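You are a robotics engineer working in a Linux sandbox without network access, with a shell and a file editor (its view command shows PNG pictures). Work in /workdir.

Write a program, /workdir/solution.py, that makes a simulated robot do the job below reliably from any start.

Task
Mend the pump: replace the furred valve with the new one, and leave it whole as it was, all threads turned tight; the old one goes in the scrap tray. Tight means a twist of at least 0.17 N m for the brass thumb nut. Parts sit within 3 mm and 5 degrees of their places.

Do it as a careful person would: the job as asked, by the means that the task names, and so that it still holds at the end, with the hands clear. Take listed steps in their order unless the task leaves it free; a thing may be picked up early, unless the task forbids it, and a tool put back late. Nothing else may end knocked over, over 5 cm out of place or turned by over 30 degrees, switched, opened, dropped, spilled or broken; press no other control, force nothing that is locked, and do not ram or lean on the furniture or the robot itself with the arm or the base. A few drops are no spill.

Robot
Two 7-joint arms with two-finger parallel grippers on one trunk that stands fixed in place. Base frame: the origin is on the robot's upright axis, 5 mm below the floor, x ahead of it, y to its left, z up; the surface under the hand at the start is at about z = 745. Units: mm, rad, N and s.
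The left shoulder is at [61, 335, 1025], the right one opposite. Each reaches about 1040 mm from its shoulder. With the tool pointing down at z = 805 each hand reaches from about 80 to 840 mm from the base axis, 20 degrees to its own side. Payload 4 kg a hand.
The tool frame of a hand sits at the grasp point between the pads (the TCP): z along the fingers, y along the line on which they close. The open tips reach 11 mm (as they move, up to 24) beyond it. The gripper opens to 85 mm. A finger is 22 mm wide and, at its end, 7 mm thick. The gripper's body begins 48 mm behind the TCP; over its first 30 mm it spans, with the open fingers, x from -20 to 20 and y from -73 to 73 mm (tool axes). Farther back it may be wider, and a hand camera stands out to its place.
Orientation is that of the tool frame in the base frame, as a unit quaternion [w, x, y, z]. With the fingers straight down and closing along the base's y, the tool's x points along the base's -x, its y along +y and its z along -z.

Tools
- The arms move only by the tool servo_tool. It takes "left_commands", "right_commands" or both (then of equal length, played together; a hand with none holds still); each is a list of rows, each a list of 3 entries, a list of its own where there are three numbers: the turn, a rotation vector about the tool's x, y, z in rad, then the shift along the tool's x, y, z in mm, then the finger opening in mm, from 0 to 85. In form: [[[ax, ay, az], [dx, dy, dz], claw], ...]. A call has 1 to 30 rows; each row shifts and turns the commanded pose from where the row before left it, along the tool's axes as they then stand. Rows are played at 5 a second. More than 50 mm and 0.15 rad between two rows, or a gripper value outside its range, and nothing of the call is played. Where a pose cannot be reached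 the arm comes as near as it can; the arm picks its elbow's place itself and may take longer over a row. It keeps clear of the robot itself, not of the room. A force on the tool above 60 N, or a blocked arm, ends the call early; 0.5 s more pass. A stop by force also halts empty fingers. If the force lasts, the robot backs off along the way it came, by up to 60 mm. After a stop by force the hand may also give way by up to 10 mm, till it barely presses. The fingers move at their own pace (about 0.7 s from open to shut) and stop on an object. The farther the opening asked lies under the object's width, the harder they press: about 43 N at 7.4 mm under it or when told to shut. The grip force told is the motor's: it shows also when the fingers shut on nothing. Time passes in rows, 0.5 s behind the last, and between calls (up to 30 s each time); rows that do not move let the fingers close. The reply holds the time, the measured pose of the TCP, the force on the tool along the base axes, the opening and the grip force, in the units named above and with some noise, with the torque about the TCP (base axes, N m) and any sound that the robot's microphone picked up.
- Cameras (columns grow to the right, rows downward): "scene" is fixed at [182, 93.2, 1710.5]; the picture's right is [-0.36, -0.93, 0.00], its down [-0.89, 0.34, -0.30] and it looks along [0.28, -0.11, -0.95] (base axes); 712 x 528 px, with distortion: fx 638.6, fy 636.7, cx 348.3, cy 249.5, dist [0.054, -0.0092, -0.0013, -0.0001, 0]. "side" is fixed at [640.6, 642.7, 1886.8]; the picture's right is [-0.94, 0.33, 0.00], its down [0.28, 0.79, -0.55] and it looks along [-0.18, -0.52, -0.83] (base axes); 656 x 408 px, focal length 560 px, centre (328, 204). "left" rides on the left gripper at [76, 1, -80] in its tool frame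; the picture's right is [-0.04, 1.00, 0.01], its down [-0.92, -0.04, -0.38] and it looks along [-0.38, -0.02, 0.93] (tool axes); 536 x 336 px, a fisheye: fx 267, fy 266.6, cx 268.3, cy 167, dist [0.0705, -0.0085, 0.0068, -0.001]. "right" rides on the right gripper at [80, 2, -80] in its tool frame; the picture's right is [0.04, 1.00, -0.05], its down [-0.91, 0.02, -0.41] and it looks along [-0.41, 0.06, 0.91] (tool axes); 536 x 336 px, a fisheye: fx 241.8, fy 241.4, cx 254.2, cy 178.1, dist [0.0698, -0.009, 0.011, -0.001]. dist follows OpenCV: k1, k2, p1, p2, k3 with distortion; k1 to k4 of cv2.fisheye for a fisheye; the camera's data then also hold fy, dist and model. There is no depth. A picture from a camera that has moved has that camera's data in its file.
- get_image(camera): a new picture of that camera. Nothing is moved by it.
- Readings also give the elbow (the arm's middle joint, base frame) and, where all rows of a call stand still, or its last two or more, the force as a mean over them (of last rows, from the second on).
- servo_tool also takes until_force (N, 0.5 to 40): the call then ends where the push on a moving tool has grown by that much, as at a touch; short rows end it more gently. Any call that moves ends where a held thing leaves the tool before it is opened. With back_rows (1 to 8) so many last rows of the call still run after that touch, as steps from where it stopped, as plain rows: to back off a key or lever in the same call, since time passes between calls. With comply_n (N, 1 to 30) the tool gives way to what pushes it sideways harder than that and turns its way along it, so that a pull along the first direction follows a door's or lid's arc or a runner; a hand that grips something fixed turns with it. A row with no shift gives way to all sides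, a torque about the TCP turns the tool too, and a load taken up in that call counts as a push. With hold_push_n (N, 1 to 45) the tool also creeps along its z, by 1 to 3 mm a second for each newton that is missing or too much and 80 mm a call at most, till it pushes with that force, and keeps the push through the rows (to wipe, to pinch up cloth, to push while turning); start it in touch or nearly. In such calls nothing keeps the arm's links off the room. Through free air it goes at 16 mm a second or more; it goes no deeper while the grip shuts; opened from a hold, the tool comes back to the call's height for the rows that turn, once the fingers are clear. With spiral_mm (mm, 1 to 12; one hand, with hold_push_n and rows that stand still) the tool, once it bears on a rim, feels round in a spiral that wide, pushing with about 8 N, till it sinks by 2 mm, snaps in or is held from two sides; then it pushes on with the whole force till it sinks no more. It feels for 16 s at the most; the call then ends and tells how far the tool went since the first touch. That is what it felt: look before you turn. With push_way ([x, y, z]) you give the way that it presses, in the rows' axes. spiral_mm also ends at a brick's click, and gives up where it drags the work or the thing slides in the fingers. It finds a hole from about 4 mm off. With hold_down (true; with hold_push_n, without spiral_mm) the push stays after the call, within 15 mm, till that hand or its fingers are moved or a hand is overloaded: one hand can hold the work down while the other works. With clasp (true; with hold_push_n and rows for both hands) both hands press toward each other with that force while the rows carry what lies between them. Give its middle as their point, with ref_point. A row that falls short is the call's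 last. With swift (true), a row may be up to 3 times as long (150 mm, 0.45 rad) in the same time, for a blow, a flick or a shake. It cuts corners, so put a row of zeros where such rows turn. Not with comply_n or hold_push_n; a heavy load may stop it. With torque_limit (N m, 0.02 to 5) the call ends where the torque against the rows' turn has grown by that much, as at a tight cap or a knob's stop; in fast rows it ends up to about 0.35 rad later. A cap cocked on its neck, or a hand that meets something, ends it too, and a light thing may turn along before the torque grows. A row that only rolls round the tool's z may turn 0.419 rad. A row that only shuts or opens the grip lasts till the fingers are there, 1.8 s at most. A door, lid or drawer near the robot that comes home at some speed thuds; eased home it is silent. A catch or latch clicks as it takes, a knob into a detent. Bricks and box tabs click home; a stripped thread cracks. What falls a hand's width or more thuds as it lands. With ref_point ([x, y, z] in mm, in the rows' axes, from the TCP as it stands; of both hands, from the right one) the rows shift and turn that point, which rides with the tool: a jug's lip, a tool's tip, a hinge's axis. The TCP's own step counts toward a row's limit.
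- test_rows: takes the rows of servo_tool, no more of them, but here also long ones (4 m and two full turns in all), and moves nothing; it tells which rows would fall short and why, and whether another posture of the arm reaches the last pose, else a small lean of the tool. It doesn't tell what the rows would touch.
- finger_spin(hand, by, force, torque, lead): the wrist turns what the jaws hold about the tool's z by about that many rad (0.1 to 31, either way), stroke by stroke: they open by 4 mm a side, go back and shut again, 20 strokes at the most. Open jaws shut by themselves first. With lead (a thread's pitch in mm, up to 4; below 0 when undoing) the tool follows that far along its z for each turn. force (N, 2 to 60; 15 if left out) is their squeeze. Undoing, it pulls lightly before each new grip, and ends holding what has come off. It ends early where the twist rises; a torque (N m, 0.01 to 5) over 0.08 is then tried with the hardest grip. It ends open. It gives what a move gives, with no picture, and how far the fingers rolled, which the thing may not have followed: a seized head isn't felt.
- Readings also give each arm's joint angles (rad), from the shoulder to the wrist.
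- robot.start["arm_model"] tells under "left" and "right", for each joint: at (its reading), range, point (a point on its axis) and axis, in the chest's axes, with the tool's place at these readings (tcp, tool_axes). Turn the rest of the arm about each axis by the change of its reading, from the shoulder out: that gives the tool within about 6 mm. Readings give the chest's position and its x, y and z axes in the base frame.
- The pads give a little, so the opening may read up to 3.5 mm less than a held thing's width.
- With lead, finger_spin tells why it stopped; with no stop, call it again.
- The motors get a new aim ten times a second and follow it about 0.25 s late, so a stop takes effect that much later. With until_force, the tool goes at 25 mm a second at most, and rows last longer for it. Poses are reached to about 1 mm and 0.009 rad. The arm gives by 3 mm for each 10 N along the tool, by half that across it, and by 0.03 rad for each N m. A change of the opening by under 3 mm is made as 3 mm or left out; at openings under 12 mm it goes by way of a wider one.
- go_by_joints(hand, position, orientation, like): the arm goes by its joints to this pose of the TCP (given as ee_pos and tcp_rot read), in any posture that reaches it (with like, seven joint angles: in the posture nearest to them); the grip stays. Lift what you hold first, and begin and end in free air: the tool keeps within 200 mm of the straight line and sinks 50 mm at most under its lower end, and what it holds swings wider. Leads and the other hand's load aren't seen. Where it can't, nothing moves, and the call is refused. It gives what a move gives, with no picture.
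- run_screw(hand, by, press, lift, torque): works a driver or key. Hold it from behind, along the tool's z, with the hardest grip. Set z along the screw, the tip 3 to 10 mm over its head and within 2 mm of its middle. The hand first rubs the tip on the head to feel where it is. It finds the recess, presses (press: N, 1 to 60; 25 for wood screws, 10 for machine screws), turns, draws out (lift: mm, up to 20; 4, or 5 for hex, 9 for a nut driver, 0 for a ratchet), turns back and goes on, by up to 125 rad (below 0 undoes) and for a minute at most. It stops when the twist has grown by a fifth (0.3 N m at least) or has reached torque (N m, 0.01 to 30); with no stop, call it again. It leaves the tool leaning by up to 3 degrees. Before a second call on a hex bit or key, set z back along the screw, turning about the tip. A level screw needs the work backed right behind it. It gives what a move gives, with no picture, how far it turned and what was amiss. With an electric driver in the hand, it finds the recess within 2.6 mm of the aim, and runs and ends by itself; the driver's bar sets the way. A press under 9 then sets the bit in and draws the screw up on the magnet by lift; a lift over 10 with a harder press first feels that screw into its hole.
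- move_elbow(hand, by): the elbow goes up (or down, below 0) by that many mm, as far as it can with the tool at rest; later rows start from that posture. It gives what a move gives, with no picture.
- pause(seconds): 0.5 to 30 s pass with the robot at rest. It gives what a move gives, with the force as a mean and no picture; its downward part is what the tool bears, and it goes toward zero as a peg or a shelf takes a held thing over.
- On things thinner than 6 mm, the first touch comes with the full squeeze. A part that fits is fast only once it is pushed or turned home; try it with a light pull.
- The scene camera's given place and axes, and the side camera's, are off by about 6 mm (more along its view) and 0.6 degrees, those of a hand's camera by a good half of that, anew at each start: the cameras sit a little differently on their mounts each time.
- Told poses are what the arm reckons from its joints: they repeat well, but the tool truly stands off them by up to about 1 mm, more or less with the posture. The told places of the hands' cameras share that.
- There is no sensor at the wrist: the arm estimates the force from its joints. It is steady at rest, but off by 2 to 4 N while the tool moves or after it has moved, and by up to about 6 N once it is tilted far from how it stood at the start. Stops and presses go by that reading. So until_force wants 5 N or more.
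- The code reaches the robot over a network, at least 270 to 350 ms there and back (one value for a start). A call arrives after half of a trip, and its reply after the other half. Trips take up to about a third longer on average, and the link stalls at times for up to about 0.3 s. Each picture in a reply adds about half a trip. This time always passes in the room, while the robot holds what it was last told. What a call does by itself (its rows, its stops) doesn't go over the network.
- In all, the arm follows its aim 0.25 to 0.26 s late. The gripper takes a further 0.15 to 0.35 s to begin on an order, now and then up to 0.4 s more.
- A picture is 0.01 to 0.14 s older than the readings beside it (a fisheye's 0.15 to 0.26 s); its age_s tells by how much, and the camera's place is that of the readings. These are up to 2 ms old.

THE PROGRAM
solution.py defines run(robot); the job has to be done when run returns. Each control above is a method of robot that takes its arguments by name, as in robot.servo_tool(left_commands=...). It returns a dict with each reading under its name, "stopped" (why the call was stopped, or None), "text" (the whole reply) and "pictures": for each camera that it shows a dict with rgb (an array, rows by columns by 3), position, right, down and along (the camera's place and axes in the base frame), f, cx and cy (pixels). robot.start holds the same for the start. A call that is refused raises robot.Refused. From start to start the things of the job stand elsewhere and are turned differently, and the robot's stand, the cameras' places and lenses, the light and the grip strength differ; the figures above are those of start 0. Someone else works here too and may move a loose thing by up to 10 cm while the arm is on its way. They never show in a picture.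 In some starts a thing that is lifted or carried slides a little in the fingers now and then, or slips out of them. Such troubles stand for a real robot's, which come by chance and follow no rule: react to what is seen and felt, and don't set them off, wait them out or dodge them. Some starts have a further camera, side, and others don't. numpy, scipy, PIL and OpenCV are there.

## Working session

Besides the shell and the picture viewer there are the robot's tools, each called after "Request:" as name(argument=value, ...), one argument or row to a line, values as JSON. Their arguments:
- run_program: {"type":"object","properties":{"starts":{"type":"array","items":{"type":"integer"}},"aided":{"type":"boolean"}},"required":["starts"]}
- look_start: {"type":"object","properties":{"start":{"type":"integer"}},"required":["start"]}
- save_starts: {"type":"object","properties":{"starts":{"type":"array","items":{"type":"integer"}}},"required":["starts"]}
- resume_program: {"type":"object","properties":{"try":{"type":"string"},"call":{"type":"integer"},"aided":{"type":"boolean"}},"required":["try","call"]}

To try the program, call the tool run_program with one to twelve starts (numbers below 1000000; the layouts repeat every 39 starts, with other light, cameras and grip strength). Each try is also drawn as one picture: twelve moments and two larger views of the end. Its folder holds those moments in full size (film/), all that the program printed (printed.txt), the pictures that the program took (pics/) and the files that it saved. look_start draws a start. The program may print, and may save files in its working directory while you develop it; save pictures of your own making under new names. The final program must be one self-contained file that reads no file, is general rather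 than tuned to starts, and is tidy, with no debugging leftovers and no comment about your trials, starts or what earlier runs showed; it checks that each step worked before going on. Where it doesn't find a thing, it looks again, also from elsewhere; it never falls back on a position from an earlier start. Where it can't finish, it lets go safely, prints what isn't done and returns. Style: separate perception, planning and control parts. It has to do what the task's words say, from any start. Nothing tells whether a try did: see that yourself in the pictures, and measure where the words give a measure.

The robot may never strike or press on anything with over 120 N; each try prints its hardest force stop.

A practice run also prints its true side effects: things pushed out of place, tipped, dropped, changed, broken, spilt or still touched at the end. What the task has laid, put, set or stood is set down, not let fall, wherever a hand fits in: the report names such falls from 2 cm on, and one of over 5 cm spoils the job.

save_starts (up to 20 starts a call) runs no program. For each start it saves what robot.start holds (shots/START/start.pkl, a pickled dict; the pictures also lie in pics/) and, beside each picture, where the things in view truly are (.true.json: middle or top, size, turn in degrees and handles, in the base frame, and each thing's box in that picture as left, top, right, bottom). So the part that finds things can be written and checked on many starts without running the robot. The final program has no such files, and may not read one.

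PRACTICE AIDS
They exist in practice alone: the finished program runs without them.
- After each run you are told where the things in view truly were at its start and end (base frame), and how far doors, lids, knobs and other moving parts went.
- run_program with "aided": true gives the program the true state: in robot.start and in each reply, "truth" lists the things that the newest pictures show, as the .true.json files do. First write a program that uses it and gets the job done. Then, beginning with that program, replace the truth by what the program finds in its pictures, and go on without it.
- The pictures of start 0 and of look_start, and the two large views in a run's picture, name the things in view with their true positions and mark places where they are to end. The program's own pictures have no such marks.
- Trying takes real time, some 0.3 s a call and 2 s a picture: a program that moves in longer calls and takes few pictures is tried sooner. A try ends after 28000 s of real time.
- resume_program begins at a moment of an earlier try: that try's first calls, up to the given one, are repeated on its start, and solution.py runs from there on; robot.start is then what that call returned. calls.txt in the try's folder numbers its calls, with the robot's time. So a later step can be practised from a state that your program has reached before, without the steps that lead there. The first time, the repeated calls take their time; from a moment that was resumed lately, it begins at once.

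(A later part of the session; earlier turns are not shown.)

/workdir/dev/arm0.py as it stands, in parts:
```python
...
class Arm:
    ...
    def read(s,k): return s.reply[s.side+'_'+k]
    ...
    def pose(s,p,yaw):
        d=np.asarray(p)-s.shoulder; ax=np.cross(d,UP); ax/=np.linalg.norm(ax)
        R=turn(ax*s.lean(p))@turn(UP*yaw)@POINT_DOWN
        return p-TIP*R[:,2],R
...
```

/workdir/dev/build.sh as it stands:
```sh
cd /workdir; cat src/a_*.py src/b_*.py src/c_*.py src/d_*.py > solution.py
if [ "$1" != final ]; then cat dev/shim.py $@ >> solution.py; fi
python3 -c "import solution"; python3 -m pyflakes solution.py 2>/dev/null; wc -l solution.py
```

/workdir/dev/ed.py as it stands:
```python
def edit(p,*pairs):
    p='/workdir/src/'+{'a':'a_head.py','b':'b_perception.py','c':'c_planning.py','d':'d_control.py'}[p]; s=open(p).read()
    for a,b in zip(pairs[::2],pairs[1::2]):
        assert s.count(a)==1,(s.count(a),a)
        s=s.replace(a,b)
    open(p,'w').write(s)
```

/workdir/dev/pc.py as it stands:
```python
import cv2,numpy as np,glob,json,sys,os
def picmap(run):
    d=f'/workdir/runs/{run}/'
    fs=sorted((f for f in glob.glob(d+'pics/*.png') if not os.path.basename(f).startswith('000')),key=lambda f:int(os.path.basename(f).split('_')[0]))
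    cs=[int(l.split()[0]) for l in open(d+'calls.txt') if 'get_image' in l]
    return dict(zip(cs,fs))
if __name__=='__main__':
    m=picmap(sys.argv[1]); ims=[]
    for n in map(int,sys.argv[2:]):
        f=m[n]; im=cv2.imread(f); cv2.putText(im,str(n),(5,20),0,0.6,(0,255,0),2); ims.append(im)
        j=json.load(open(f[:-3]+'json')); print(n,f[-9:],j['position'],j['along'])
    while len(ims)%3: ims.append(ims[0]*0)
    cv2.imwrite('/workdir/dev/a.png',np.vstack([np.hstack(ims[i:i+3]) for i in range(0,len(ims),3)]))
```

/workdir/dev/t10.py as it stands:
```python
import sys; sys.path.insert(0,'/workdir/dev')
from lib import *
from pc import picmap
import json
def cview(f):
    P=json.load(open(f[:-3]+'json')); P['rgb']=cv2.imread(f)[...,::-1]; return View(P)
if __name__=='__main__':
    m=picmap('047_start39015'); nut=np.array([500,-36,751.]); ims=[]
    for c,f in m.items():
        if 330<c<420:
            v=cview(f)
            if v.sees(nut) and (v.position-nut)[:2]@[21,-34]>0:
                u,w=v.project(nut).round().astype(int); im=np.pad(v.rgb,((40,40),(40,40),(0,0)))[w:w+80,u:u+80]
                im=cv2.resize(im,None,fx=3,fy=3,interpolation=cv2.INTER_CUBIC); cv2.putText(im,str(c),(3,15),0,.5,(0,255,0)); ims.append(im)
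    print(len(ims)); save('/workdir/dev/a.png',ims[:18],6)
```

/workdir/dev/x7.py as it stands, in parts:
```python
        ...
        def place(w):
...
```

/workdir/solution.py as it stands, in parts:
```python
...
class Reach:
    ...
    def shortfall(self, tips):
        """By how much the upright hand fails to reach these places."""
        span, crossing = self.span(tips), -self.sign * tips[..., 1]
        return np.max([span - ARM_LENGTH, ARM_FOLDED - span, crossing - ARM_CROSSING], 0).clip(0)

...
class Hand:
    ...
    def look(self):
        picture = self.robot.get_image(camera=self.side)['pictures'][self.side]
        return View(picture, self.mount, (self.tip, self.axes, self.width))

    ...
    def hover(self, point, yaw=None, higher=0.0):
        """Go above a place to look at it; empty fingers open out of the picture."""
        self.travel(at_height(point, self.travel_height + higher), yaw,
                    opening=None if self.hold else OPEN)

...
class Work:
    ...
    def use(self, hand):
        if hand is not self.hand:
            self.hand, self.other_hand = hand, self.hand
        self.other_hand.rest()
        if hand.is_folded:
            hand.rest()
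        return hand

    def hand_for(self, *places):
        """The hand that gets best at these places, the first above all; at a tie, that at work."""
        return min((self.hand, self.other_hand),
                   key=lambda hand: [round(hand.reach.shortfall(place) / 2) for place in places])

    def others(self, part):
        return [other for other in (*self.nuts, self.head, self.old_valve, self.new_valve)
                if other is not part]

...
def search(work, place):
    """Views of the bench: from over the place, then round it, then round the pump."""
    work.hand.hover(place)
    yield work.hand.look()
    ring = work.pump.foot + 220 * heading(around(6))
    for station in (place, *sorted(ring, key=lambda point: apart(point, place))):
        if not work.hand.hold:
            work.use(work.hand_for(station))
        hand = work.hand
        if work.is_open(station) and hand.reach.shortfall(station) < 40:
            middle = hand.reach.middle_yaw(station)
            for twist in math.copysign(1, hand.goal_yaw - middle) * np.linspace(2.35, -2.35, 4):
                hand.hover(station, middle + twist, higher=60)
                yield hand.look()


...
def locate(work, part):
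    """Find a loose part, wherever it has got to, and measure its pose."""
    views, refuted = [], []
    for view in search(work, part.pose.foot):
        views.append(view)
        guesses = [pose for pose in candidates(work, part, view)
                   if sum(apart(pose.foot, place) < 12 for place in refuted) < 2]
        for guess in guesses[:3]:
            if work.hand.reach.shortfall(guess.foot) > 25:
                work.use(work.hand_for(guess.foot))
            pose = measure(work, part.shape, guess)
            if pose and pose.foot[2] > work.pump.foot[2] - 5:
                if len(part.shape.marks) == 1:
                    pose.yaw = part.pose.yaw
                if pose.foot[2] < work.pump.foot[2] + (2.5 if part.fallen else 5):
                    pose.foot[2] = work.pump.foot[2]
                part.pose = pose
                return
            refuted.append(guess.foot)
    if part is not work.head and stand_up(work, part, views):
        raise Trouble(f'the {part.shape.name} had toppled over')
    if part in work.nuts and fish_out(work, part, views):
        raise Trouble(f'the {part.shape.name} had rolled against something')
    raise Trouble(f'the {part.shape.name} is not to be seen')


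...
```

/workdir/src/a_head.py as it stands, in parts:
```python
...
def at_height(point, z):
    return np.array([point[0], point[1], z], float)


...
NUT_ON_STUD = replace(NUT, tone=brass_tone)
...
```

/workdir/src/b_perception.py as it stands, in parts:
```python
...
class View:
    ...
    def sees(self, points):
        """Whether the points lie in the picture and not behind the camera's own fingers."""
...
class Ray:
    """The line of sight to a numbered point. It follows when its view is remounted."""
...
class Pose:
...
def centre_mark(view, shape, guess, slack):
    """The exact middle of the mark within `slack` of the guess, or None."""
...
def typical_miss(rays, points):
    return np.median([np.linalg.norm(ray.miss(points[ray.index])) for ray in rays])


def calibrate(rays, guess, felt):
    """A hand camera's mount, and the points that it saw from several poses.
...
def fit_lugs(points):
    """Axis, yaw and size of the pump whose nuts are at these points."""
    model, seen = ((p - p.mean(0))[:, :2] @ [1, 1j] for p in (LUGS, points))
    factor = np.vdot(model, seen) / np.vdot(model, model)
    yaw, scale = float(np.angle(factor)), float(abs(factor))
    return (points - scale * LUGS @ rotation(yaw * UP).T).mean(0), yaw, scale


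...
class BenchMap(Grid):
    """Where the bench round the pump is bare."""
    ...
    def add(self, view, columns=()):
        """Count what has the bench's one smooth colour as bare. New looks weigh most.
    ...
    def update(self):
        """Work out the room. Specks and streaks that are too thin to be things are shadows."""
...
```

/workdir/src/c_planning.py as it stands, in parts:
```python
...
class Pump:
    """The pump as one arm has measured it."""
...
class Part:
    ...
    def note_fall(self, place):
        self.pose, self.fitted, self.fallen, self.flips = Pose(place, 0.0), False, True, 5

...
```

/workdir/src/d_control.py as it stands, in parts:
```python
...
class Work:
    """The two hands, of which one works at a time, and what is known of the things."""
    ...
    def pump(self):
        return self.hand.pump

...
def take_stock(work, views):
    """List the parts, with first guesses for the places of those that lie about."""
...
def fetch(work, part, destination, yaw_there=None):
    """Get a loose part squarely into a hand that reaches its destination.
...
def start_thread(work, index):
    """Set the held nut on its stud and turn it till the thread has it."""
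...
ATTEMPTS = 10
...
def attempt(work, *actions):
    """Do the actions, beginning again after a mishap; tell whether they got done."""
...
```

```bash
cd /workdir/dev && cat > t12.py <<'E'
from t10 import *
m=picmap('047_start39015'); tops0=np.array([[526,-4,852.],[453,37,852],[449,-36,853]])
out={}
for side in ('left','right'):
    vs=[cview(f) for c,f in m.items() if c<62 and side in f]; rays=[]
    for v in vs:
        for i in np.flatnonzero(v.sees(tops0)):
            p=centre_mark(v,NUT_ON_STUD,tops0[i],15)
            if p is not None: rays.append(Ray(v,i,p))
    mount,tops=calibrate(rays,tops0,{0:852.}); print(side,len(vs),len(rays),typical_miss(rays,tops),tops.ravel())
    ax,yaw,sc=fit_lugs(tops); out[side]=(mount,(at_height(ax,736.),yaw,sc,tops))
    if side=='left':
        b=BenchMap(at_height(ax,736.)); [b.add(v) for v in vs]; out['bench']=(b.looks,b.bare_looks); print(ax,yaw,sc)
import base64,zlib
out['bench']=np.packbits(b.bare_looks>0.62*b.looks)
open('x13.py','w').write('\nimport base64,zlib\n_S=_pk.loads(zlib.decompress(base64.b64decode(%r)))\n'%base64.b64encode(zlib.compress(pickle.dumps(out)))+'''
def _run(robot):
    w=Work(robot)
    for h in (w.hand,w.other_hand): h.mount,h.pump=_S[h.side][0],Pump(*_S[h.side][1])
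    b=w.bench=BenchMap(w.pump.foot); b.looks[:]=1; b.bare_looks[:]=np.unpackbits(_S['bench'])[:b.looks.size].reshape(b.looks.shape); b.update()
    take_stock(w,[]); w.tray=w.tray_home=Pose(np.array([380,-135,736.]),np.radians(30)); w.new_valve.fitted=True
    w.old_valve.fitted=False; w.old_valve.pose=Pose(np.array([381,-133,740.]),0.0)
    for n,p in zip(w.nuts,([520,-20],[401,110],[363,-272])): n.fitted=False; n.pose=Pose(at_height(p,736.),0.0)
    w.nuts[0].note_fall(w.nuts[0].pose.foot)
    def back(w): fetch(w,w.nuts[0],w.pump.studs[0]); start_thread(w,0)
    global ATTEMPTS; ATTEMPTS=6
    print('RESULT',attempt(w,free_hand,back))
''')
E
python t12.py; cd ..; sh dev/build.sh dev/x13.py
```

```text
left 9 25 0.19204811122920262 [526.91  -3.01 852.   453.62  37.75 852.52 449.66 -35.57 853.59]
[480.32  -0.47 852.7 ] -0.05418841311618284 0.965354174899964
right 7 21 0.2035879826885139 [526.39  -3.82 852.01 453.12  36.95 852.78 449.18 -36.46 853.79]
2038 solution.py
```

Request:
resume_program(
  try="047_start39015",
  call=333,
  aided=true,
)

```text
start 39015: the program ran to its end; ended at 1362 s after 201 calls; force stops 0; side effects: pump nut0 is still touched; picture: runs/050_start39015/film.png
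truly, at the start (base frame, mm): valve middle [467.0, 175.0, 747.0], turned 108.0 degrees; pump head middle [488.0, -2.0, 846.0], turned -93.0 degrees; brass thumb nut middle [526.0, -4.0, 845.0], turned -93.0 degrees; brass thumb nut middle [453.0, 37.0, 845.0], turned -161.0 degrees; brass thumb nut middle [449.0, -36.0, 846.0], turned -98.0 degrees; pump scrap top [380.0, -135.0, 740.0], turned -60.0 degrees; spacer tube middle [402.0, -318.0, 787.0], turned -76.0 degrees; spacer tube middle [414.0, -369.0, 787.0], turned -76.0 degrees; scrap tray middle [380.0, -135.0, 748.0], turned -60.0 degrees; spacer tube middle [427.0, -420.0, 787.0], turned -76.0 degrees; sealing washer middle [327.0, -308.0, 740.0], turned -93.0 degrees; spacer holder middle [414.0, -369.0, 750.0], turned -76.0 degrees; vent dome middle [575.0, -328.0, 756.0], turned -107.0 degrees; sealing washer middle [298.0, -380.0, 740.0], turned -57.0 degrees
truly, at the end (base frame, mm): 
Setback: the thumb nut had rolled against something.
Setback: the thumb nut had toppled over.
RESULT True
real 357 s, clock 1362, calls 201
```

```bash
cd /workdir && n=$(grep -n '> fish_out' runs/050_start39015/log.txt | head -1 | cut -d: -f1); sed -n "$n,$((n+48))p" runs/050_start39015/log.txt | sed 's/ q \[[^]]*\]//' | cut -c1-130 | tr -s ' '
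```

```text
 73 1080.3 > fish_out thumb nut [View View View View]
 73 1080.3 > unexplained thumb nut View [Pose([ 364.3 -266.5 736. ] yaw 0.0 tilt 0.0 s0.55) Pose([400.3 109.5 736. ] yaw 0.
 73 1080.3 < unexplained [Pose([502.3 -34.5 736. ] yaw 0.0 tilt 0.0 s0.45)]
 73 1080.3 > roll_over thumb nut Pose([502.3 -34.5 736. ] yaw 0.0 tilt 0.0 s0.45) 24 False
 73 1080.3 > choose_spot thumb nut
 74 1084.7 . l 11 [ 564.9 -105.5 897.4] y129 l0.3 F [1.6 0.8 0.3] T 0.21 w 85.2 g 0.0
 75 1084.7 PIC 31 map_bench []
 75 1084.7 > reach_for thumb nut 2.36 0.35
 76 1088.7 . l 9 [515.5 -47.5 791.2] y135 l20.0 F [-0.1 1. 1.3] T 0.2 w 36.3 g 0.1
 76 1088.7 > seize thumb nut
 77 1090.0 . l 2 [509.2 -41.5 768.1] y135 l20.0 F [0.4 0.1 1.7] T 0.24 w 36.3 g 0.0
 77 1090.0 > approach [502.3 -34.5 739.8]
 78 1092.6 . l 7 [503.2 -35. 743. ] y135 l20.0 F [0.2 0.3 2.4] T 0.18 w 36.3 g 0.7 stopped in row 7 (left hand): the 
 79 1093.8 . l 1 [503.5 -35. 742.9] y135 l19.7 F [ 1.9 -0.3 5.9] T 0.2 w 36.3 g 0.4
 80 1095.0 . l 2 [503.4 -35. 742.9] y135 l19.7 F [ 1.9 -0.1 5.5] T 0.23 w 36.3 g 0.5
 80 1095.0 < approach False
 81 1096.7 . l 1 [504.6 -34.8 744.4] y135 l19.8 F [ 0.5 -0.6 8.2] T 0.1 w 13.9 g 36.1
 82 1098.5 . l 4 [515.4 -47. 788.2] y135 l20.1 F [ 1.5 -0.2 0.9] T 0.23 w 13.9 g 35.9
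 83 1099.7 . l 2 [515.4 -47.2 788.5] y135 l20.0 F [ 1.2 -0.1 1. ] T 0.19 w 13.9 g 35.8
 83 1099.7 > park
 83 1099.7 > set_down [ 564.3 -106.5 736. ]
 84 1106.1 . l 27 [ 564.8 -106.6 777.2] y45 l40.2 F [ 0.6 -0.6 1. ] T -0.04 w 13.9 g 35.7
 84 1106.1 > approach [ 564.3 -106.5 753.2]
 85 1107.9 . l 5 [ 564.3 -106.2 752.2] y45 l40.2 F [0.8 0.3 1. ] T 0.19 w 13.9 g 36.2
 85 1107.9 < approach False
 85 1107.9 > feel 742.21 5
 85 1107.9 > approach [ 564.3 -106.5 731.2] 1.50 5.00
 86 1110.5 . l 15 [ 564.3 -106.4 745. ] y45 l40.2 F [ 0. -0.3 1.4] T 0.17 w 13.9 g 36.0 stopped in row 9 (left ha
 87 1112.1 . l 10 [ 564.4 -106.3 745. ] y45 l40.2 F [ 0.3 -0.6 1.5] T 0.1 w 13.9 g 36.0 stopped in row 4 (left han
 87 1112.1 < approach True
 87 1112.1 < feel 2.76
 88 1113.6 . l 1 [ 564.4 -106.3 745. ] y45 l40.2 F [ 0.5 -0.6 1.1] T 0.12 w 23.6 g 0.1
 88 1113.6 < set_down True
 88 1113.6 < fish_out True
 88 1113.6 ! locate Trouble('the thumb nut had rolled against something')
 88 1113.6 ! fetch Trouble('the thumb nut had rolled against something')
 88 1113.6 > fetch thumb nut [526.9 -3. 852. ]
 88 1113.6 > locate thumb nut
 89 1117.0 . l 13 [ 564.4 -106.4 898. ] y45 l0.2 F [0.9 0. 0.2] T 0.04 w 84.9 g 0.0
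 90 1117.0 PIC 32 search []
 90 1117.0 > candidates thumb nut View
 90 1117.0 > unexplained thumb nut View []
 90 1117.0 < unexplained []
 90 1117.0 < candidates []
 91 1120.0 . l 6 [ 564.5 -106.4 956.2] y4 l0.3 F [0.7 0.5 0. ] T 0.02 w 84.9 g 0.1
 92 1120.0 PIC 33 search []
 92 1120.0 > candidates thumb nut View
 92 1120.0 > unexplained thumb nut View []
 92 1120.0 < unexplained []
```

```bash
cd /workdir/dev && python - <<'E'
from ed import edit
edit('d','''            if work.hand.reach.shortfall(guess.foot) > 25:
                work.use(work.hand_for(guess.foot))
''','''            work.get_in_reach(guess.foot)
''',
'''    def others(self, part):
''','''    def get_in_reach(self, place):
        """Change hands if the one at work is empty and would have to strain for the place."""
        if not self.hand.hold and self.hand.reach.shortfall(place) > 25:
            self.use(self.hand_for(place))

    def others(self, part):
''',
'''    work.hand.hover(place)
    yield work.hand.look()
''','''    work.get_in_reach(place)
    work.hand.hover(place)
    yield work.hand.look()
''',
'''                hand.hover(station, middle + twist, higher=60)
''','''                work.use(hand).hover(station, middle + twist, higher=60)
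''')
E
cd ..; sh dev/build.sh final; awk 'length>100' solution.py; cp -r src dev/src_051; grep -n "locate(work" solution.py
```

```text
1962 solution.py
1366:def locate(work, part):
1547:    locate(work, part)
1569:        locate(work, part)
1761:        locate(work, work.new_valve)
1771:        locate(work, part)
1801:    locate(work, part)
```

Request:
run_program(
  starts=[42915,42907,42908,42919,42934,42922,42924,42925,42928,42929,42911,42921],
)

```text
start 42915: the program ran to its end; ended at 1184 s after 382 calls; force stops 0; side effects: none; picture: runs/051_start42915/film.png
truly, at the start (base frame, mm): valve middle [467.0, 175.0, 747.0], turned 108.0 degrees; pump head middle [488.0, -2.0, 846.0], turned -93.0 degrees; brass thumb nut middle [526.0, -4.0, 845.0], turned -93.0 degrees; brass thumb nut middle [453.0, 37.0, 845.0], turned -161.0 degrees; brass thumb nut middle [449.0, -36.0, 846.0], turned -98.0 degrees; pump scrap top [380.0, -135.0, 740.0], turned -60.0 degrees; spacer tube middle [402.0, -318.0, 787.0], turned -76.0 degrees; spacer tube middle [414.0, -369.0, 787.0], turned -76.0 degrees; scrap tray middle [380.0, -135.0, 748.0], turned -60.0 degrees; spacer tube middle [427.0, -420.0, 787.0], turned -76.0 degrees; sealing washer middle [327.0, -308.0, 740.0], turned -93.0 degrees; spacer holder middle [414.0, -369.0, 750.0], turned -76.0 degrees; vent dome middle [575.0, -328.0, 756.0], turned -107.0 degrees; sealing washer middle [298.0, -380.0, 740.0], turned -57.0 degrees; red plug middle [764.0, 329.0, 743.0], turned -93.0 degrees
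truly, at the end (base frame, mm): valve middle [479.0, -1.0, 830.0], turned 87.0 degrees; pump head middle [488.0, -2.0, 846.0], turned -93.0 degrees; brass thumb nut middle [526.0, -4.0, 845.0], turned 68.0 degrees; brass thumb nut middle [453.0, 37.0, 845.0], turned -23.0 degrees; brass thumb nut middle [449.0, -36.0, 845.0], turned -151.0 degrees; furred valve middle [383.0, -133.0, 751.0], turned -128.0 degrees; pump scrap top [380.0, -135.0, 740.0], turned -60.0 degrees; spacer tube middle [427.0, -420.0, 787.0], turned -76.0 degrees; vent base middle [444.0, -610.0, 785.0], turned -87.0 degrees; thumb nut middle [334.0, -537.0, 744.0], turned -143.0 degrees; spacer tube middle [414.0, -369.0, 787.0], turned -76.0 degrees; sealing washer middle [291.0, -477.0, 740.0], turned -150.0 degrees; spacer tube middle [402.0, -318.0, 787.0], turned -76.0 degrees; spacer holder middle [414.0, -369.0, 750.0], turned -76.0 degrees; fly screen middle [546.0, -809.0, 774.0], turned -103.0 degrees; fan wheel middle [408.0, -820.0, 746.0], turned -93.0 degrees
The pump is mended.

start 42907: the program ran to its end; ended at 1132 s after 377 calls; force stops 0; side effects: none; picture: runs/051_start42907/film.png
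truly, at the start (base frame, mm): valve middle [347.0, -7.0, 746.0], turned 179.0 degrees; pump head middle [483.0, -138.0, 846.0], turned -98.0 degrees; brass thumb nut middle [520.0, -143.0, 846.0], turned 122.0 degrees; brass thumb nut middle [451.0, -95.0, 847.0], turned -78.0 degrees; brass thumb nut middle [440.0, -169.0, 845.0], turned -98.0 degrees; pump scrap top [410.0, -286.0, 739.0], turned -62.0 degrees; spacer tube middle [354.0, -437.0, 786.0], turned -97.0 degrees; spacer tube middle [347.0, -490.0, 786.0], turned -97.0 degrees; scrap tray middle [410.0, -286.0, 747.0], turned -62.0 degrees; vent dome middle [506.0, -464.0, 757.0], turned -125.0 degrees; spacer tube middle [341.0, -542.0, 786.0], turned -97.0 degrees; spacer holder middle [347.0, -490.0, 749.0], turned -97.0 degrees; sealing washer middle [256.0, -481.0, 739.0], turned -111.0 degrees
truly, at the end (base frame, mm): valve middle [474.0, -136.0, 830.0], turned -158.0 degrees; pump head middle [483.0, -137.0, 846.0], turned -98.0 degrees; brass thumb nut middle [520.0, -143.0, 845.0], turned -44.0 degrees; brass thumb nut middle [451.0, -95.0, 845.0], turned 33.0 degrees; brass thumb nut middle [440.0, -169.0, 845.0], turned 9.0 degrees; furred valve middle [411.0, -287.0, 750.0], turned -98.0 degrees; pump scrap top [410.0, -286.0, 739.0], turned -62.0 degrees; spacer tube middle [341.0, -542.0, 786.0], turned -97.0 degrees; spacer tube middle [347.0, -490.0, 786.0], turned -97.0 degrees; spacer tube middle [354.0, -437.0, 786.0], turned -97.0 degrees; vent dome middle [506.0, -464.0, 757.0], turned -125.0 degrees; spacer holder middle [347.0, -490.0, 749.0], turned -97.0 degrees; vent base middle [467.0, -718.0, 784.0], turned -157.0 degrees; sealing washer middle [306.0, -625.0, 739.0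], turned -74.0 degrees; sealing washer middle [256.0, -547.0, 739.0], turned -76.0 degrees; sealing washer middle [256.0, -481.0, 739.0], turned -111.0 degrees
The pump is mended.

start 42908: the program ran to its end; ended at 1168 s after 385 calls; force stops 0; side effects: none; picture: runs/051_start42908/film.png
truly, at the start (base frame, mm): valve middle [573.0, -28.0, 757.0], turned 67.0 degrees; pump head middle [492.0, -109.0, 854.0], turned -98.0 degrees; brass thumb nut middle [529.0, -114.0, 853.0], turned -98.0 degrees; brass thumb nut middle [460.0, -68.0, 854.0], turned -156.0 degrees; brass thumb nut middle [450.0, -140.0, 853.0], turned -98.0 degrees; pump scrap top [512.0, -243.0, 749.0], turned 92.0 degrees; spacer tube middle [372.0, -443.0, 791.0], turned -70.0 degrees; spacer tube middle [388.0, -488.0, 791.0], turned -70.0 degrees; spacer tube middle [404.0, -532.0, 791.0], turned -70.0 degrees; scrap tray middle [512.0, -243.0, 757.0], turned 92.0 degrees; spacer holder middle [388.0, -488.0, 758.0], turned -70.0 degrees; sealing washer middle [306.0, -443.0, 749.0], turned -106.0 degrees; vent dome middle [567.0, -498.0, 765.0], turned -77.0 degrees; sealing washer middle [274.0, -499.0, 749.0], turned -102.0 degrees
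truly, at the end (base frame, mm): valve middle [484.0, -108.0, 839.0], turned 82.0 degrees; pump head middle [492.0, -108.0, 854.0], turned -98.0 degrees; brass thumb nut middle [529.0, -114.0, 853.0], turned 118.0 degrees; brass thumb nut middle [460.0, -68.0, 853.0], turned -154.0 degrees; brass thumb nut middle [450.0, -140.0, 853.0], turned 108.0 degrees; furred valve middle [511.0, -243.0, 760.0], turned -98.0 degrees; pump scrap top [512.0, -243.0, 749.0], turned 92.0 degrees; spacer tube middle [404.0, -532.0, 791.0], turned -70.0 degrees; spacer tube middle [388.0, -488.0, 791.0], turned -70.0 degrees; spacer tube middle [372.0, -443.0, 791.0], turned -70.0 degrees; vent base middle [468.0, -677.0, 794.0], turned -124.0 degrees; spacer holder middle [388.0, -488.0, 758.0], turned -70.0 degrees; sealing washer middle [311.0, -562.0, 749.0], turned -125.0 degrees; vent dome middle [567.0, -498.0, 765.0], turned -77.0 degrees; thumb nut middle [311.0, -704.0, 753.0], turned -133.0 degrees; sealing washer middle [274.0, -499.0, 749.0], turned -102.0 degrees
The pump is mended.

start 42919: the program ran to its end; ended at 1216 s after 419 calls; force stops 0; side effects: none; picture: runs/051_start42919/film.png
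truly, at the start (base frame, mm): valve middle [404.0, -8.0, 749.0], turned -1.0 degrees; pump head middle [468.0, -162.0, 852.0], turned -104.0 degrees; brass thumb nut middle [507.0, -171.0, 851.0], turned -58.0 degrees; brass thumb nut middle [439.0, -116.0, 851.0], turned -138.0 degrees; brass thumb nut middle [421.0, -190.0, 851.0], turned -95.0 degrees; pump scrap top [573.0, -195.0, 741.0], turned -128.0 degrees; spacer tube middle [347.0, -433.0, 787.0], turned -117.0 degrees; spacer tube middle [323.0, -479.0, 787.0], turned -117.0 degrees; vent dome middle [484.0, -476.0, 758.0], turned -67.0 degrees; spacer tube middle [300.0, -524.0, 787.0], turned -117.0 degrees; spacer holder middle [323.0, -479.0, 751.0], turned -117.0 degrees; scrap tray middle [573.0, -195.0, 749.0], turned -128.0 degrees; sealing washer middle [222.0, -451.0, 741.0], turned -91.0 degrees
truly, at the end (base frame, mm): valve middle [460.0, -160.0, 835.0], turned 16.0 degrees; pump head middle [469.0, -162.0, 852.0], turned -104.0 degrees; brass thumb nut middle [507.0, -171.0, 850.0], turned 120.0 degrees; brass thumb nut middle [439.0, -116.0, 850.0], turned 31.0 degrees; brass thumb nut middle [421.0, -190.0, 850.0], turned 155.0 degrees; furred valve middle [571.0, -195.0, 753.0], turned -134.0 degrees; pump scrap top [573.0, -195.0, 741.0], turned -128.0 degrees; spacer tube middle [300.0, -524.0, 787.0], turned -117.0 degrees; spacer tube middle [323.0, -479.0, 787.0], turned -117.0 degrees; spacer tube middle [347.0, -433.0, 787.0], turned -117.0 degrees; vent dome middle [484.0, -476.0, 758.0], turned -67.0 degrees; vent base middle [417.0, -723.0, 786.0], turned -49.0 degrees; spacer holder middle [323.0, -479.0, 751.0], turned -117.0 degrees; sealing washer middle [246.0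, -643.0, 741.0], turned -60.0 degrees; leaflet middle [638.0, -781.0, 860.0], turned -98.0 degrees; sealing washer middle [203.0, -541.0, 741.0], turned -99.0 degrees
Setback: the fingers missed the new valve.
The pump is mended.

start 42934: the program ran to its end; ended at 1015 s after 358 calls; force stops 0; side effects: none; picture: runs/051_start42934/film.png
truly, at the start (base frame, mm): valve middle [383.0, 11.0, 744.0], turned 170.0 degrees; pump head middle [460.0, -144.0, 844.0], turned -99.0 degrees; brass thumb nut middle [498.0, -150.0, 844.0], turned -8.0 degrees; brass thumb nut middle [428.0, -101.0, 843.0], turned -99.0 degrees; brass thumb nut middle [417.0, -174.0, 844.0], turned 173.0 degrees; pump scrap top [585.0, -120.0, 736.0], turned -109.0 degrees; spacer tube middle [400.0, -446.0, 778.0], turned -127.0 degrees; spacer tube middle [372.0, -484.0, 778.0], turned -127.0 degrees; spacer tube middle [344.0, -522.0, 778.0], turned -127.0 degrees; vent dome middle [529.0, -478.0, 751.0], turned -100.0 degrees; spacer holder middle [372.0, -484.0, 745.0], turned -127.0 degrees; scrap tray middle [585.0, -120.0, 745.0], turned -109.0 degrees; leaflet middle [765.0, -181.0, 859.0], turned -96.0 degrees; sealing washer middle [278.0, -469.0, 737.0], turned -55.0 degrees; sealing washer middle [305.0, -589.0, 737.0], turned -79.0 degrees; red plug middle [768.0, 157.0, 739.0], turned -99.0 degrees
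truly, at the end (base frame, mm): valve middle [452.0, -142.0, 828.0], turned 141.0 degrees; pump head middle [461.0, -144.0, 844.0], turned -99.0 degrees; brass thumb nut middle [498.0, -150.0, 843.0], turned -125.0 degrees; brass thumb nut middle [428.0, -101.0, 843.0], turned -63.0 degrees; brass thumb nut middle [417.0, -174.0, 843.0], turned -33.0 degrees; furred valve middle [584.0, -121.0, 748.0], turned -99.0 degrees; pump scrap top [585.0, -120.0, 736.0], turned -109.0 degrees; spacer tube middle [344.0, -522.0, 778.0], turned -127.0 degrees; spacer tube middle [372.0, -484.0, 778.0], turned -127.0 degrees; spacer tube middle [400.0, -446.0, 778.0], turned -127.0 degrees; spacer holder middle [372.0, -484.0, 745.0], turned -127.0 degrees; vent dome middle [529.0, -478.0, 751.0], turned -100.0 degrees; sealing washer middle [305.0, -589.0, 737.0], turned -79.0 degrees; vent base middle [428.0, -723.0, 781.0], turned -132.0 degrees; sealing washer middle [243.0, -580.0, 737.0], turned -133.0 degrees; sealing washer middle [278.0, -469.0, 737.0], turned -55.0 degrees
The pump is mended.

start 42922: the program ran to its end; ended at 1167 s after 391 calls; force stops 0; side effects: none; picture: runs/051_start42922/film.png
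truly, at the start (base frame, mm): valve middle [437.0, 292.0, 761.0], turned -170.0 degrees; pump head middle [472.0, 106.0, 867.0], turned -87.0 degrees; brass thumb nut middle [512.0, 108.0, 866.0], turned -130.0 degrees; brass thumb nut middle [430.0, 143.0, 865.0], turned -87.0 degrees; brass thumb nut middle [434.0, 65.0, 866.0], turned -17.0 degrees; pump scrap top [453.0, -53.0, 752.0], turned -84.0 degrees; spacer tube middle [417.0, -215.0, 801.0], turned -86.0 degrees; scrap tray middle [453.0, -53.0, 760.0], turned -84.0 degrees; spacer tube middle [421.0, -269.0, 801.0], turned -86.0 degrees; spacer tube middle [424.0, -323.0, 801.0], turned -86.0 degrees; spacer holder middle [421.0, -269.0, 763.0], turned -86.0 degrees; sealing washer middle [350.0, -241.0, 753.0], turned -85.0 degrees; vent dome middle [619.0, -246.0, 767.0], turned -104.0 degrees
truly, at the end (base frame, mm): valve middle [463.0, 106.0, 850.0], turned -147.0 degrees; pump head middle [472.0, 106.0, 867.0], turned -86.0 degrees; brass thumb nut middle [512.0, 108.0, 865.0], turned 18.0 degrees; brass thumb nut middle [430.0, 143.0, 865.0], turned -21.0 degrees; brass thumb nut middle [434.0, 65.0, 865.0], turned 119.0 degrees; furred valve middle [453.0, -53.0, 764.0], turned -87.0 degrees; pump scrap top [453.0, -53.0, 752.0], turned -84.0 degrees; fly screen middle [582.0, -634.0, 782.0], turned -117.0 degrees; fan wheel middle [481.0, -716.0, 758.0], turned -87.0 degrees; thumb nut middle [337.0, -435.0, 756.0], turned -78.0 degrees; vent base middle [591.0, -460.0, 797.0], turned -116.0 degrees; sealing washer middle [366.0, -395.0, 753.0], turned -109.0 degrees; spacer tube middle [424.0, -323.0, 801.0], turned -86.0 degrees; sealing washer middle [322.0, -357.0, 753.0], turned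 -48.0 degrees; spacer tube middle [421.0, -269.0, 801.0], turned -86.0 degrees; white plug middle [707.0, 534.0, 755.0], turned -87.0 degrees
The pump is mended.

start 42924: the program ran to its end; ended at 1251 s after 408 calls; force stops 0; side effects: none; picture: runs/051_start42924/film.png
truly, at the start (base frame, mm): valve middle [390.0, 17.0, 750.0], turned -105.0 degrees; pump head middle [472.0, -4.0, 852.0], turned -99.0 degrees; brass thumb nut middle [510.0, -10.0, 852.0], turned 80.0 degrees; brass thumb nut middle [439.0, 40.0, 851.0], turned -99.0 degrees; brass thumb nut middle [427.0, -36.0, 851.0], turned -99.0 degrees; pump scrap top [593.0, 3.0, 742.0], turned 150.0 degrees; spacer tube middle [312.0, -261.0, 786.0], turned -73.0 degrees; spacer tube middle [327.0, -309.0, 786.0], turned -73.0 degrees; spacer tube middle [342.0, -356.0, 786.0], turned -73.0 degrees; vent dome middle [551.0, -377.0, 759.0], turned -20.0 degrees; spacer holder middle [327.0, -309.0, 751.0], turned -73.0 degrees; scrap tray middle [593.0, 3.0, 750.0], turned 150.0 degrees; leaflet middle [805.0, -85.0, 871.0], turned -94.0 degrees; sealing washer middle [287.0, -400.0, 742.0], turned -64.0 degrees; sealing washer middle [242.0, -365.0, 742.0], turned -62.0 degrees
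truly, at the end (base frame, mm): valve middle [462.0, -2.0, 836.0], turned -99.0 degrees; pump head middle [472.0, -3.0, 852.0], turned -99.0 degrees; brass thumb nut middle [510.0, -10.0, 851.0], turned -7.0 degrees; brass thumb nut middle [439.0, 40.0, 851.0], turned 80.0 degrees; brass thumb nut middle [427.0, -36.0, 851.0], turned 42.0 degrees; furred valve middle [595.0, 4.0, 753.0], turned -99.0 degrees; pump scrap top [593.0, 3.0, 742.0], turned 150.0 degrees; vent base middle [380.0, -568.0, 786.0], turned -54.0 degrees; spacer tube middle [342.0, -356.0, 786.0], turned -73.0 degrees; sealing washer middle [257.0, -501.0, 742.0], turned -144.0 degrees; fly screen middle [493.0, -805.0, 772.0], turned -138.0 degrees; thumb nut middle [223.0, -546.0, 745.0], turned -93.0 degrees; vent dome middle [551.0, -377.0, 759.0], turned -20.0 degrees; sealing washer middle [287.0, -400.0, 742.0], turned -64.0 degrees; leaflet middle [749.0, -624.0, 871.0], turned -99.0 degrees; spacer tube middle [327.0, -309.0, 786.0], turned -73.0 degrees
The pump is mended.

start 42925: the program ran to its end; ended at 1096 s after 402 calls; force stops 0; side effects: none; picture: runs/051_start42925/film.png
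truly, at the start (base frame, mm): valve middle [528.0, 55.0, 742.0], turned -21.0 degrees; pump head middle [483.0, -78.0, 845.0], turned -96.0 degrees; brass thumb nut middle [522.0, -82.0, 844.0], turned -96.0 degrees; brass thumb nut middle [447.0, -36.0, 844.0], turned -177.0 degrees; brass thumb nut middle [440.0, -112.0, 844.0], turned -96.0 degrees; pump scrap top [595.0, -89.0, 734.0], turned -107.0 degrees; spacer tube middle [355.0, -425.0, 776.0], turned -67.0 degrees; spacer tube middle [374.0, -469.0, 776.0], turned -67.0 degrees; vent dome middle [511.0, -460.0, 751.0], turned -106.0 degrees; spacer tube middle [393.0, -513.0, 776.0], turned -67.0 degrees; sealing washer middle [291.0, -376.0, 734.0], turned -87.0 degrees; spacer holder middle [374.0, -469.0, 743.0], turned -67.0 degrees; red plug middle [773.0, 239.0, 737.0], turned -96.0 degrees; scrap tray middle [595.0, -89.0, 742.0], turned -107.0 degrees; white plug middle [780.0, 309.0, 737.0], turned -96.0 degrees; leaflet middle [779.0, -184.0, 873.0], turned -95.0 degrees
truly, at the end (base frame, mm): valve middle [473.0, -77.0, 829.0], turned -36.0 degrees; pump head middle [483.0, -78.0, 845.0], turned -96.0 degrees; brass thumb nut middle [522.0, -82.0, 844.0], turned 170.0 degrees; brass thumb nut middle [447.0, -36.0, 844.0], turned 55.0 degrees; brass thumb nut middle [440.0, -112.0, 844.0], turned 160.0 degrees; furred valve middle [596.0, -89.0, 745.0], turned -116.0 degrees; pump scrap top [595.0, -89.0, 734.0], turned -107.0 degrees; spacer tube middle [393.0, -513.0, 776.0], turned -67.0 degrees; spacer tube middle [374.0, -469.0, 776.0], turned -67.0 degrees; spacer tube middle [355.0, -425.0, 776.0], turned -67.0 degrees; vent base middle [467.0, -685.0, 779.0], turned -64.0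 degrees; thumb nut middle [316.0, -571.0, 738.0], turned -139.0 degrees; vent dome middle [511.0, -460.0, 751.0], turned -106.0 degrees; spacer holder middle [374.0, -469.0, 743.0], turned -67.0 degrees; sealing washer middle [324.0, -519.0, 734.0], turned -72.0 degrees; sealing washer middle [275.0, -500.0, 734.0], turned -142.0 degrees
Setback: the pump head slipped out of the fingers.
The pump is mended.

start 42928: the program ran to its end; ended at 1199 s after 397 calls; force stops 0; side effects: none; picture: runs/051_start42928/film.png
truly, at the start (base frame, mm): valve middle [519.0, 314.0, 751.0], turned -49.0 degrees; pump head middle [449.0, 150.0, 856.0], turned -77.0 degrees; brass thumb nut middle [488.0, 159.0, 855.0], turned -77.0 degrees; brass thumb nut middle [402.0, 179.0, 856.0], turned 48.0 degrees; brass thumb nut middle [419.0, 103.0, 855.0], turned 62.0 degrees; pump scrap top [482.0, 9.0, 743.0], turned -71.0 degrees; spacer tube middle [444.0, -193.0, 790.0], turned -61.0 degrees; scrap tray middle [482.0, 9.0, 752.0], turned -71.0 degrees; spacer tube middle [469.0, -238.0, 790.0], turned -61.0 degrees; sealing washer middle [366.0, -231.0, 743.0], turned -113.0 degrees; leaflet middle [722.0, 219.0, 881.0], turned -81.0 degrees; spacer tube middle [494.0, -284.0, 790.0], turned -61.0 degrees; spacer holder middle [469.0, -238.0, 753.0], turned -61.0 degrees; red plug middle [622.0, 544.0, 746.0], turned -77.0 degrees; vent dome middle [618.0, -124.0, 760.0], turned -71.0 degrees; white plug middle [607.0, 612.0, 746.0], turned -77.0 degrees
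truly, at the end (base frame, mm): valve middle [441.0, 148.0, 840.0], turned -77.0 degrees; pump head middle [450.0, 150.0, 856.0], turned -77.0 degrees; brass thumb nut middle [488.0, 159.0, 855.0], turned -74.0 degrees; brass thumb nut middle [402.0, 179.0, 855.0], turned 61.0 degrees; brass thumb nut middle [419.0, 103.0, 855.0], turned 19.0 degrees; furred valve middle [485.0, 10.0, 755.0], turned -77.0 degrees; pump scrap top [482.0, 9.0, 743.0], turned -71.0 degrees; thumb nut middle [414.0, -453.0, 747.0], turned -76.0 degrees; white plug middle [607.0, 612.0, 746.0], turned -77.0 degrees; fan wheel middle [600.0, -658.0, 750.0], turned -77.0 degrees; sealing washer middle [401.0, -398.0, 743.0], turned -61.0 degrees; red plug middle [622.0, 544.0, 746.0], turned -77.0 degrees; spacer tube middle [494.0, -284.0, 790.0], turned -61.0 degrees; vent base middle [648.0, -411.0, 788.0], turned -54.0 degrees; sealing washer middle [371.0, -308.0, 743.0], turned -25.0 degrees; fly screen middle [756.0, -629.0, 778.0], turned -51.0 degrees
The pump is mended.

start 42929: the program ran to its end; ended at 1140 s after 389 calls; force stops 0; side effects: none; picture: runs/051_start42929/film.png
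truly, at the start (base frame, mm): valve middle [451.0, 136.0, 741.0], turned -9.0 degrees; pump head middle [451.0, -69.0, 841.0], turned -82.0 degrees; brass thumb nut middle [489.0, -64.0, 840.0], turned -82.0 degrees; brass thumb nut middle [408.0, -37.0, 840.0], turned -82.0 degrees; brass thumb nut middle [418.0, -111.0, 841.0], turned -3.0 degrees; pump scrap top [555.0, -13.0, 734.0], turned 153.0 degrees; spacer tube middle [434.0, -317.0, 782.0], turned -89.0 degrees; spacer tube middle [435.0, -371.0, 782.0], turned -89.0 degrees; spacer tube middle [436.0, -425.0, 782.0], turned -89.0 degrees; spacer holder middle [435.0, -371.0, 744.0], turned -89.0 degrees; vent dome middle [617.0, -360.0, 751.0], turned -100.0 degrees; sealing washer middle [363.0, -427.0, 734.0], turned -100.0 degrees; scrap tray middle [555.0, -13.0, 742.0], turned 153.0 degrees; sealing washer middle [410.0, -496.0, 734.0], turned -54.0 degrees; leaflet middle [779.0, -84.0, 858.0], turned -78.0 degrees; sealing washer middle [369.0, -539.0, 734.0], turned -116.0 degrees
truly, at the end (base frame, mm): valve middle [443.0, -70.0, 825.0], turned -22.0 degrees; pump head middle [452.0, -69.0, 841.0], turned -82.0 degrees; brass thumb nut middle [489.0, -64.0, 840.0], turned -158.0 degrees; brass thumb nut middle [408.0, -37.0, 840.0], turned 169.0 degrees; brass thumb nut middle [418.0, -111.0, 840.0], turned 68.0 degrees; furred valve middle [556.0, -13.0, 745.0], turned -82.0 degrees; pump scrap top [555.0, -13.0, 734.0], turned 153.0 degrees; spacer tube middle [436.0, -425.0, 782.0], turned -89.0 degrees; thumb nut middle [408.0, -658.0, 737.0], turned -39.0 degrees; sealing washer middle [369.0, -539.0, 734.0], turned -116.0 degrees; sealing washer middle [410.0, -496.0, 734.0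], turned -54.0 degrees; spacer tube middle [435.0, -371.0, 782.0], turned -89.0 degrees; vent base middle [585.0, -578.0, 779.0], turned -68.0 degrees; sealing washer middle [363.0, -427.0, 734.0], turned -100.0 degrees; spacer tube middle [434.0, -317.0, 782.0], turned -89.0 degrees; spacer holder middle [435.0, -371.0, 744.0], turned -89.0 degrees
Setback: the new valve is no longer where it was.
The pump is mended.

start 42911: the program ran to its end; ended at 1063 s after 368 calls; force stops 0; side effects: none; picture: runs/051_start42911/film.png
truly, at the start (base frame, mm): valve middle [524.0, -142.0, 761.0], turned 61.0 degrees; pump head middle [412.0, -74.0, 863.0], turned -91.0 degrees; brass thumb nut middle [451.0, -75.0, 863.0], turned -135.0 degrees; brass thumb nut middle [374.0, -35.0, 863.0], turned 156.0 degrees; brass thumb nut middle [372.0, -111.0, 863.0], turned -23.0 degrees; pump scrap top [298.0, -176.0, 753.0], turned 37.0 degrees; spacer tube middle [345.0, -397.0, 798.0], turned -91.0 degrees; scrap tray middle [298.0, -176.0, 761.0], turned 37.0 degrees; spacer tube middle [344.0, -448.0, 798.0], turned -91.0 degrees; spacer tube middle [343.0, -498.0, 798.0], turned -91.0 degrees; spacer holder middle [344.0, -448.0, 762.0], turned -91.0 degrees; vent dome middle [535.0, -426.0, 768.0], turned -48.0 degrees; red plug middle [676.0, 266.0, 756.0], turned -91.0 degrees
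truly, at the end (base frame, mm): valve middle [403.0, -73.0, 847.0], turned 89.0 degrees; pump head middle [412.0, -73.0, 863.0], turned -91.0 degrees; brass thumb nut middle [451.0, -75.0, 862.0], turned -104.0 degrees; brass thumb nut middle [374.0, -35.0, 862.0], turned 50.0 degrees; brass thumb nut middle [372.0, -111.0, 862.0], turned -58.0 degrees; furred valve middle [298.0, -176.0, 765.0], turned -71.0 degrees; pump scrap top [298.0, -176.0, 753.0], turned 37.0 degrees; spacer tube middle [343.0, -498.0, 798.0], turned -91.0 degrees; spacer tube middle [344.0, -448.0, 798.0], turned -91.0 degrees; vent base middle [436.0, -683.0, 798.0], turned -132.0 degrees; spacer tube middle [345.0, -397.0, 798.0], turned -91.0 degrees; spacer holder middle [344.0, -448.0, 762.0], turned -91.0 degrees; vent dome middle [535.0, -426.0, 768.0], turned -48.0 degrees; sealing washer middle [277.0, -485.0, 753.0], turned -97.0 degrees; sealing washer middle [245.0, -577.0, 753.0], turned -143.0 degrees; thumb nut middle [238.0, -635.0, 757.0], turned -113.0 degrees
The pump is mended.

start 42921: the program ran to its end; ended at 1282 s after 445 calls; force stops 0; side effects: none; picture: runs/051_start42921/film.png
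truly, at the start (base frame, mm): valve middle [316.0, -3.0, 746.0], turned -86.0 degrees; pump head middle [449.0, 99.0, 849.0], turned -79.0 degrees; brass thumb nut middle [488.0, 107.0, 848.0], turned -79.0 degrees; brass thumb nut middle [403.0, 130.0, 848.0], turned -79.0 degrees; brass thumb nut middle [418.0, 54.0, 848.0], turned 120.0 degrees; pump scrap top [322.0, 122.0, 738.0], turned -148.0 degrees; spacer tube middle [404.0, -183.0, 781.0], turned -52.0 degrees; spacer tube middle [434.0, -222.0, 781.0], turned -52.0 degrees; spacer tube middle [464.0, -260.0, 781.0], turned -52.0 degrees; spacer holder middle [434.0, -222.0, 746.0], turned -52.0 degrees; vent dome middle [572.0, -174.0, 753.0], turned -48.0 degrees; sealing washer middle [346.0, -289.0, 738.0], turned -98.0 degrees
truly, at the end (base frame, mm): valve middle [441.0, 97.0, 833.0], turned -79.0 degrees; pump head middle [450.0, 99.0, 849.0], turned -79.0 degrees; brass thumb nut middle [488.0, 107.0, 848.0], turned -83.0 degrees; brass thumb nut middle [403.0, 130.0, 848.0], turned 153.0 degrees; brass thumb nut middle [418.0, 54.0, 848.0], turned -7.0 degrees; furred valve middle [323.0, 122.0, 749.0], turned -159.0 degrees; pump scrap top [322.0, 122.0, 738.0], turned -148.0 degrees; thumb nut middle [464.0, -491.0, 741.0], turned -129.0 degrees; sealing washer middle [419.0, -406.0, 738.0], turned -37.0 degrees; fan wheel middle [570.0, -714.0, 744.0], turned -79.0 degrees; white plug middle [624.0, 555.0, 740.0], turned -79.0 degrees; vent base middle [614.0, -448.0, 782.0], turned -55.0 degrees; red plug middle [637.0, 486.0, 740.0], turned -79.0 degrees; sealing washer middle [356.0, -362.0, 738.0], turned -104.0 degrees; spacer tube middle [464.0, -260.0, 781.0], turned -52.0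 degrees; fly screen middle [732.0, -652.0, 768.0], turned -59.0 degrees
Setback: the thumb nut slipped out of the fingers.
Setback: the thumb nut lay upside down.
The pump is mended.
```

```bash
cd /workdir && ls -la solution.py && wc -l solution.py && python3 -c "import ast;ast.parse(open('solution.py').read());print('parses')" && echo "--- file access / truth / debug leftovers:" && grep -nE "open\(|pickle|truth|imwrite|\.save\(|np\.load|DEBUG|debug" solution.py; echo "--- newest run folders:"; ls -dt */ | head; find . -path '*051*' -name 'solution.py' | head -3 | xargs -r md5sum; md5sum solution.py; ls -lat dev | head -5
```

```text
-rw-r--r-- 1 agent agent 85989 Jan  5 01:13 solution.py
1962 solution.py
parses
--- file access / truth / debug leftovers:
1163:    def is_open(self, place):
1304:        if work.is_open(station) and hand.reach.shortfall(station) < 40:
1331:    return [pose for pose in poses if work.is_open(pose.foot)]
--- newest run folders:
runs/
dev/
src/
old/
shots/
pics/
start0/
5d3293fa0c35c26ad49861e68069d8f9  ./runs/051_start42919/solution.py
5d3293fa0c35c26ad49861e68069d8f9  ./runs/051_start42924/solution.py
5d3293fa0c35c26ad49861e68069d8f9  ./runs/051_start42908/solution.py
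5d3293fa0c35c26ad49861e68069d8f9  solution.py
total 264296
drwxr-xr-x  2 agent agent      4096 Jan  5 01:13 src_051
drwxr-xr-x 13 agent agent      4096 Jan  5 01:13 .
-rw-r--r--  1 agent agent      4545 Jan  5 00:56 x13.py
-rw-r--r--  1 agent agent      1719 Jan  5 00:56 t12.py
```

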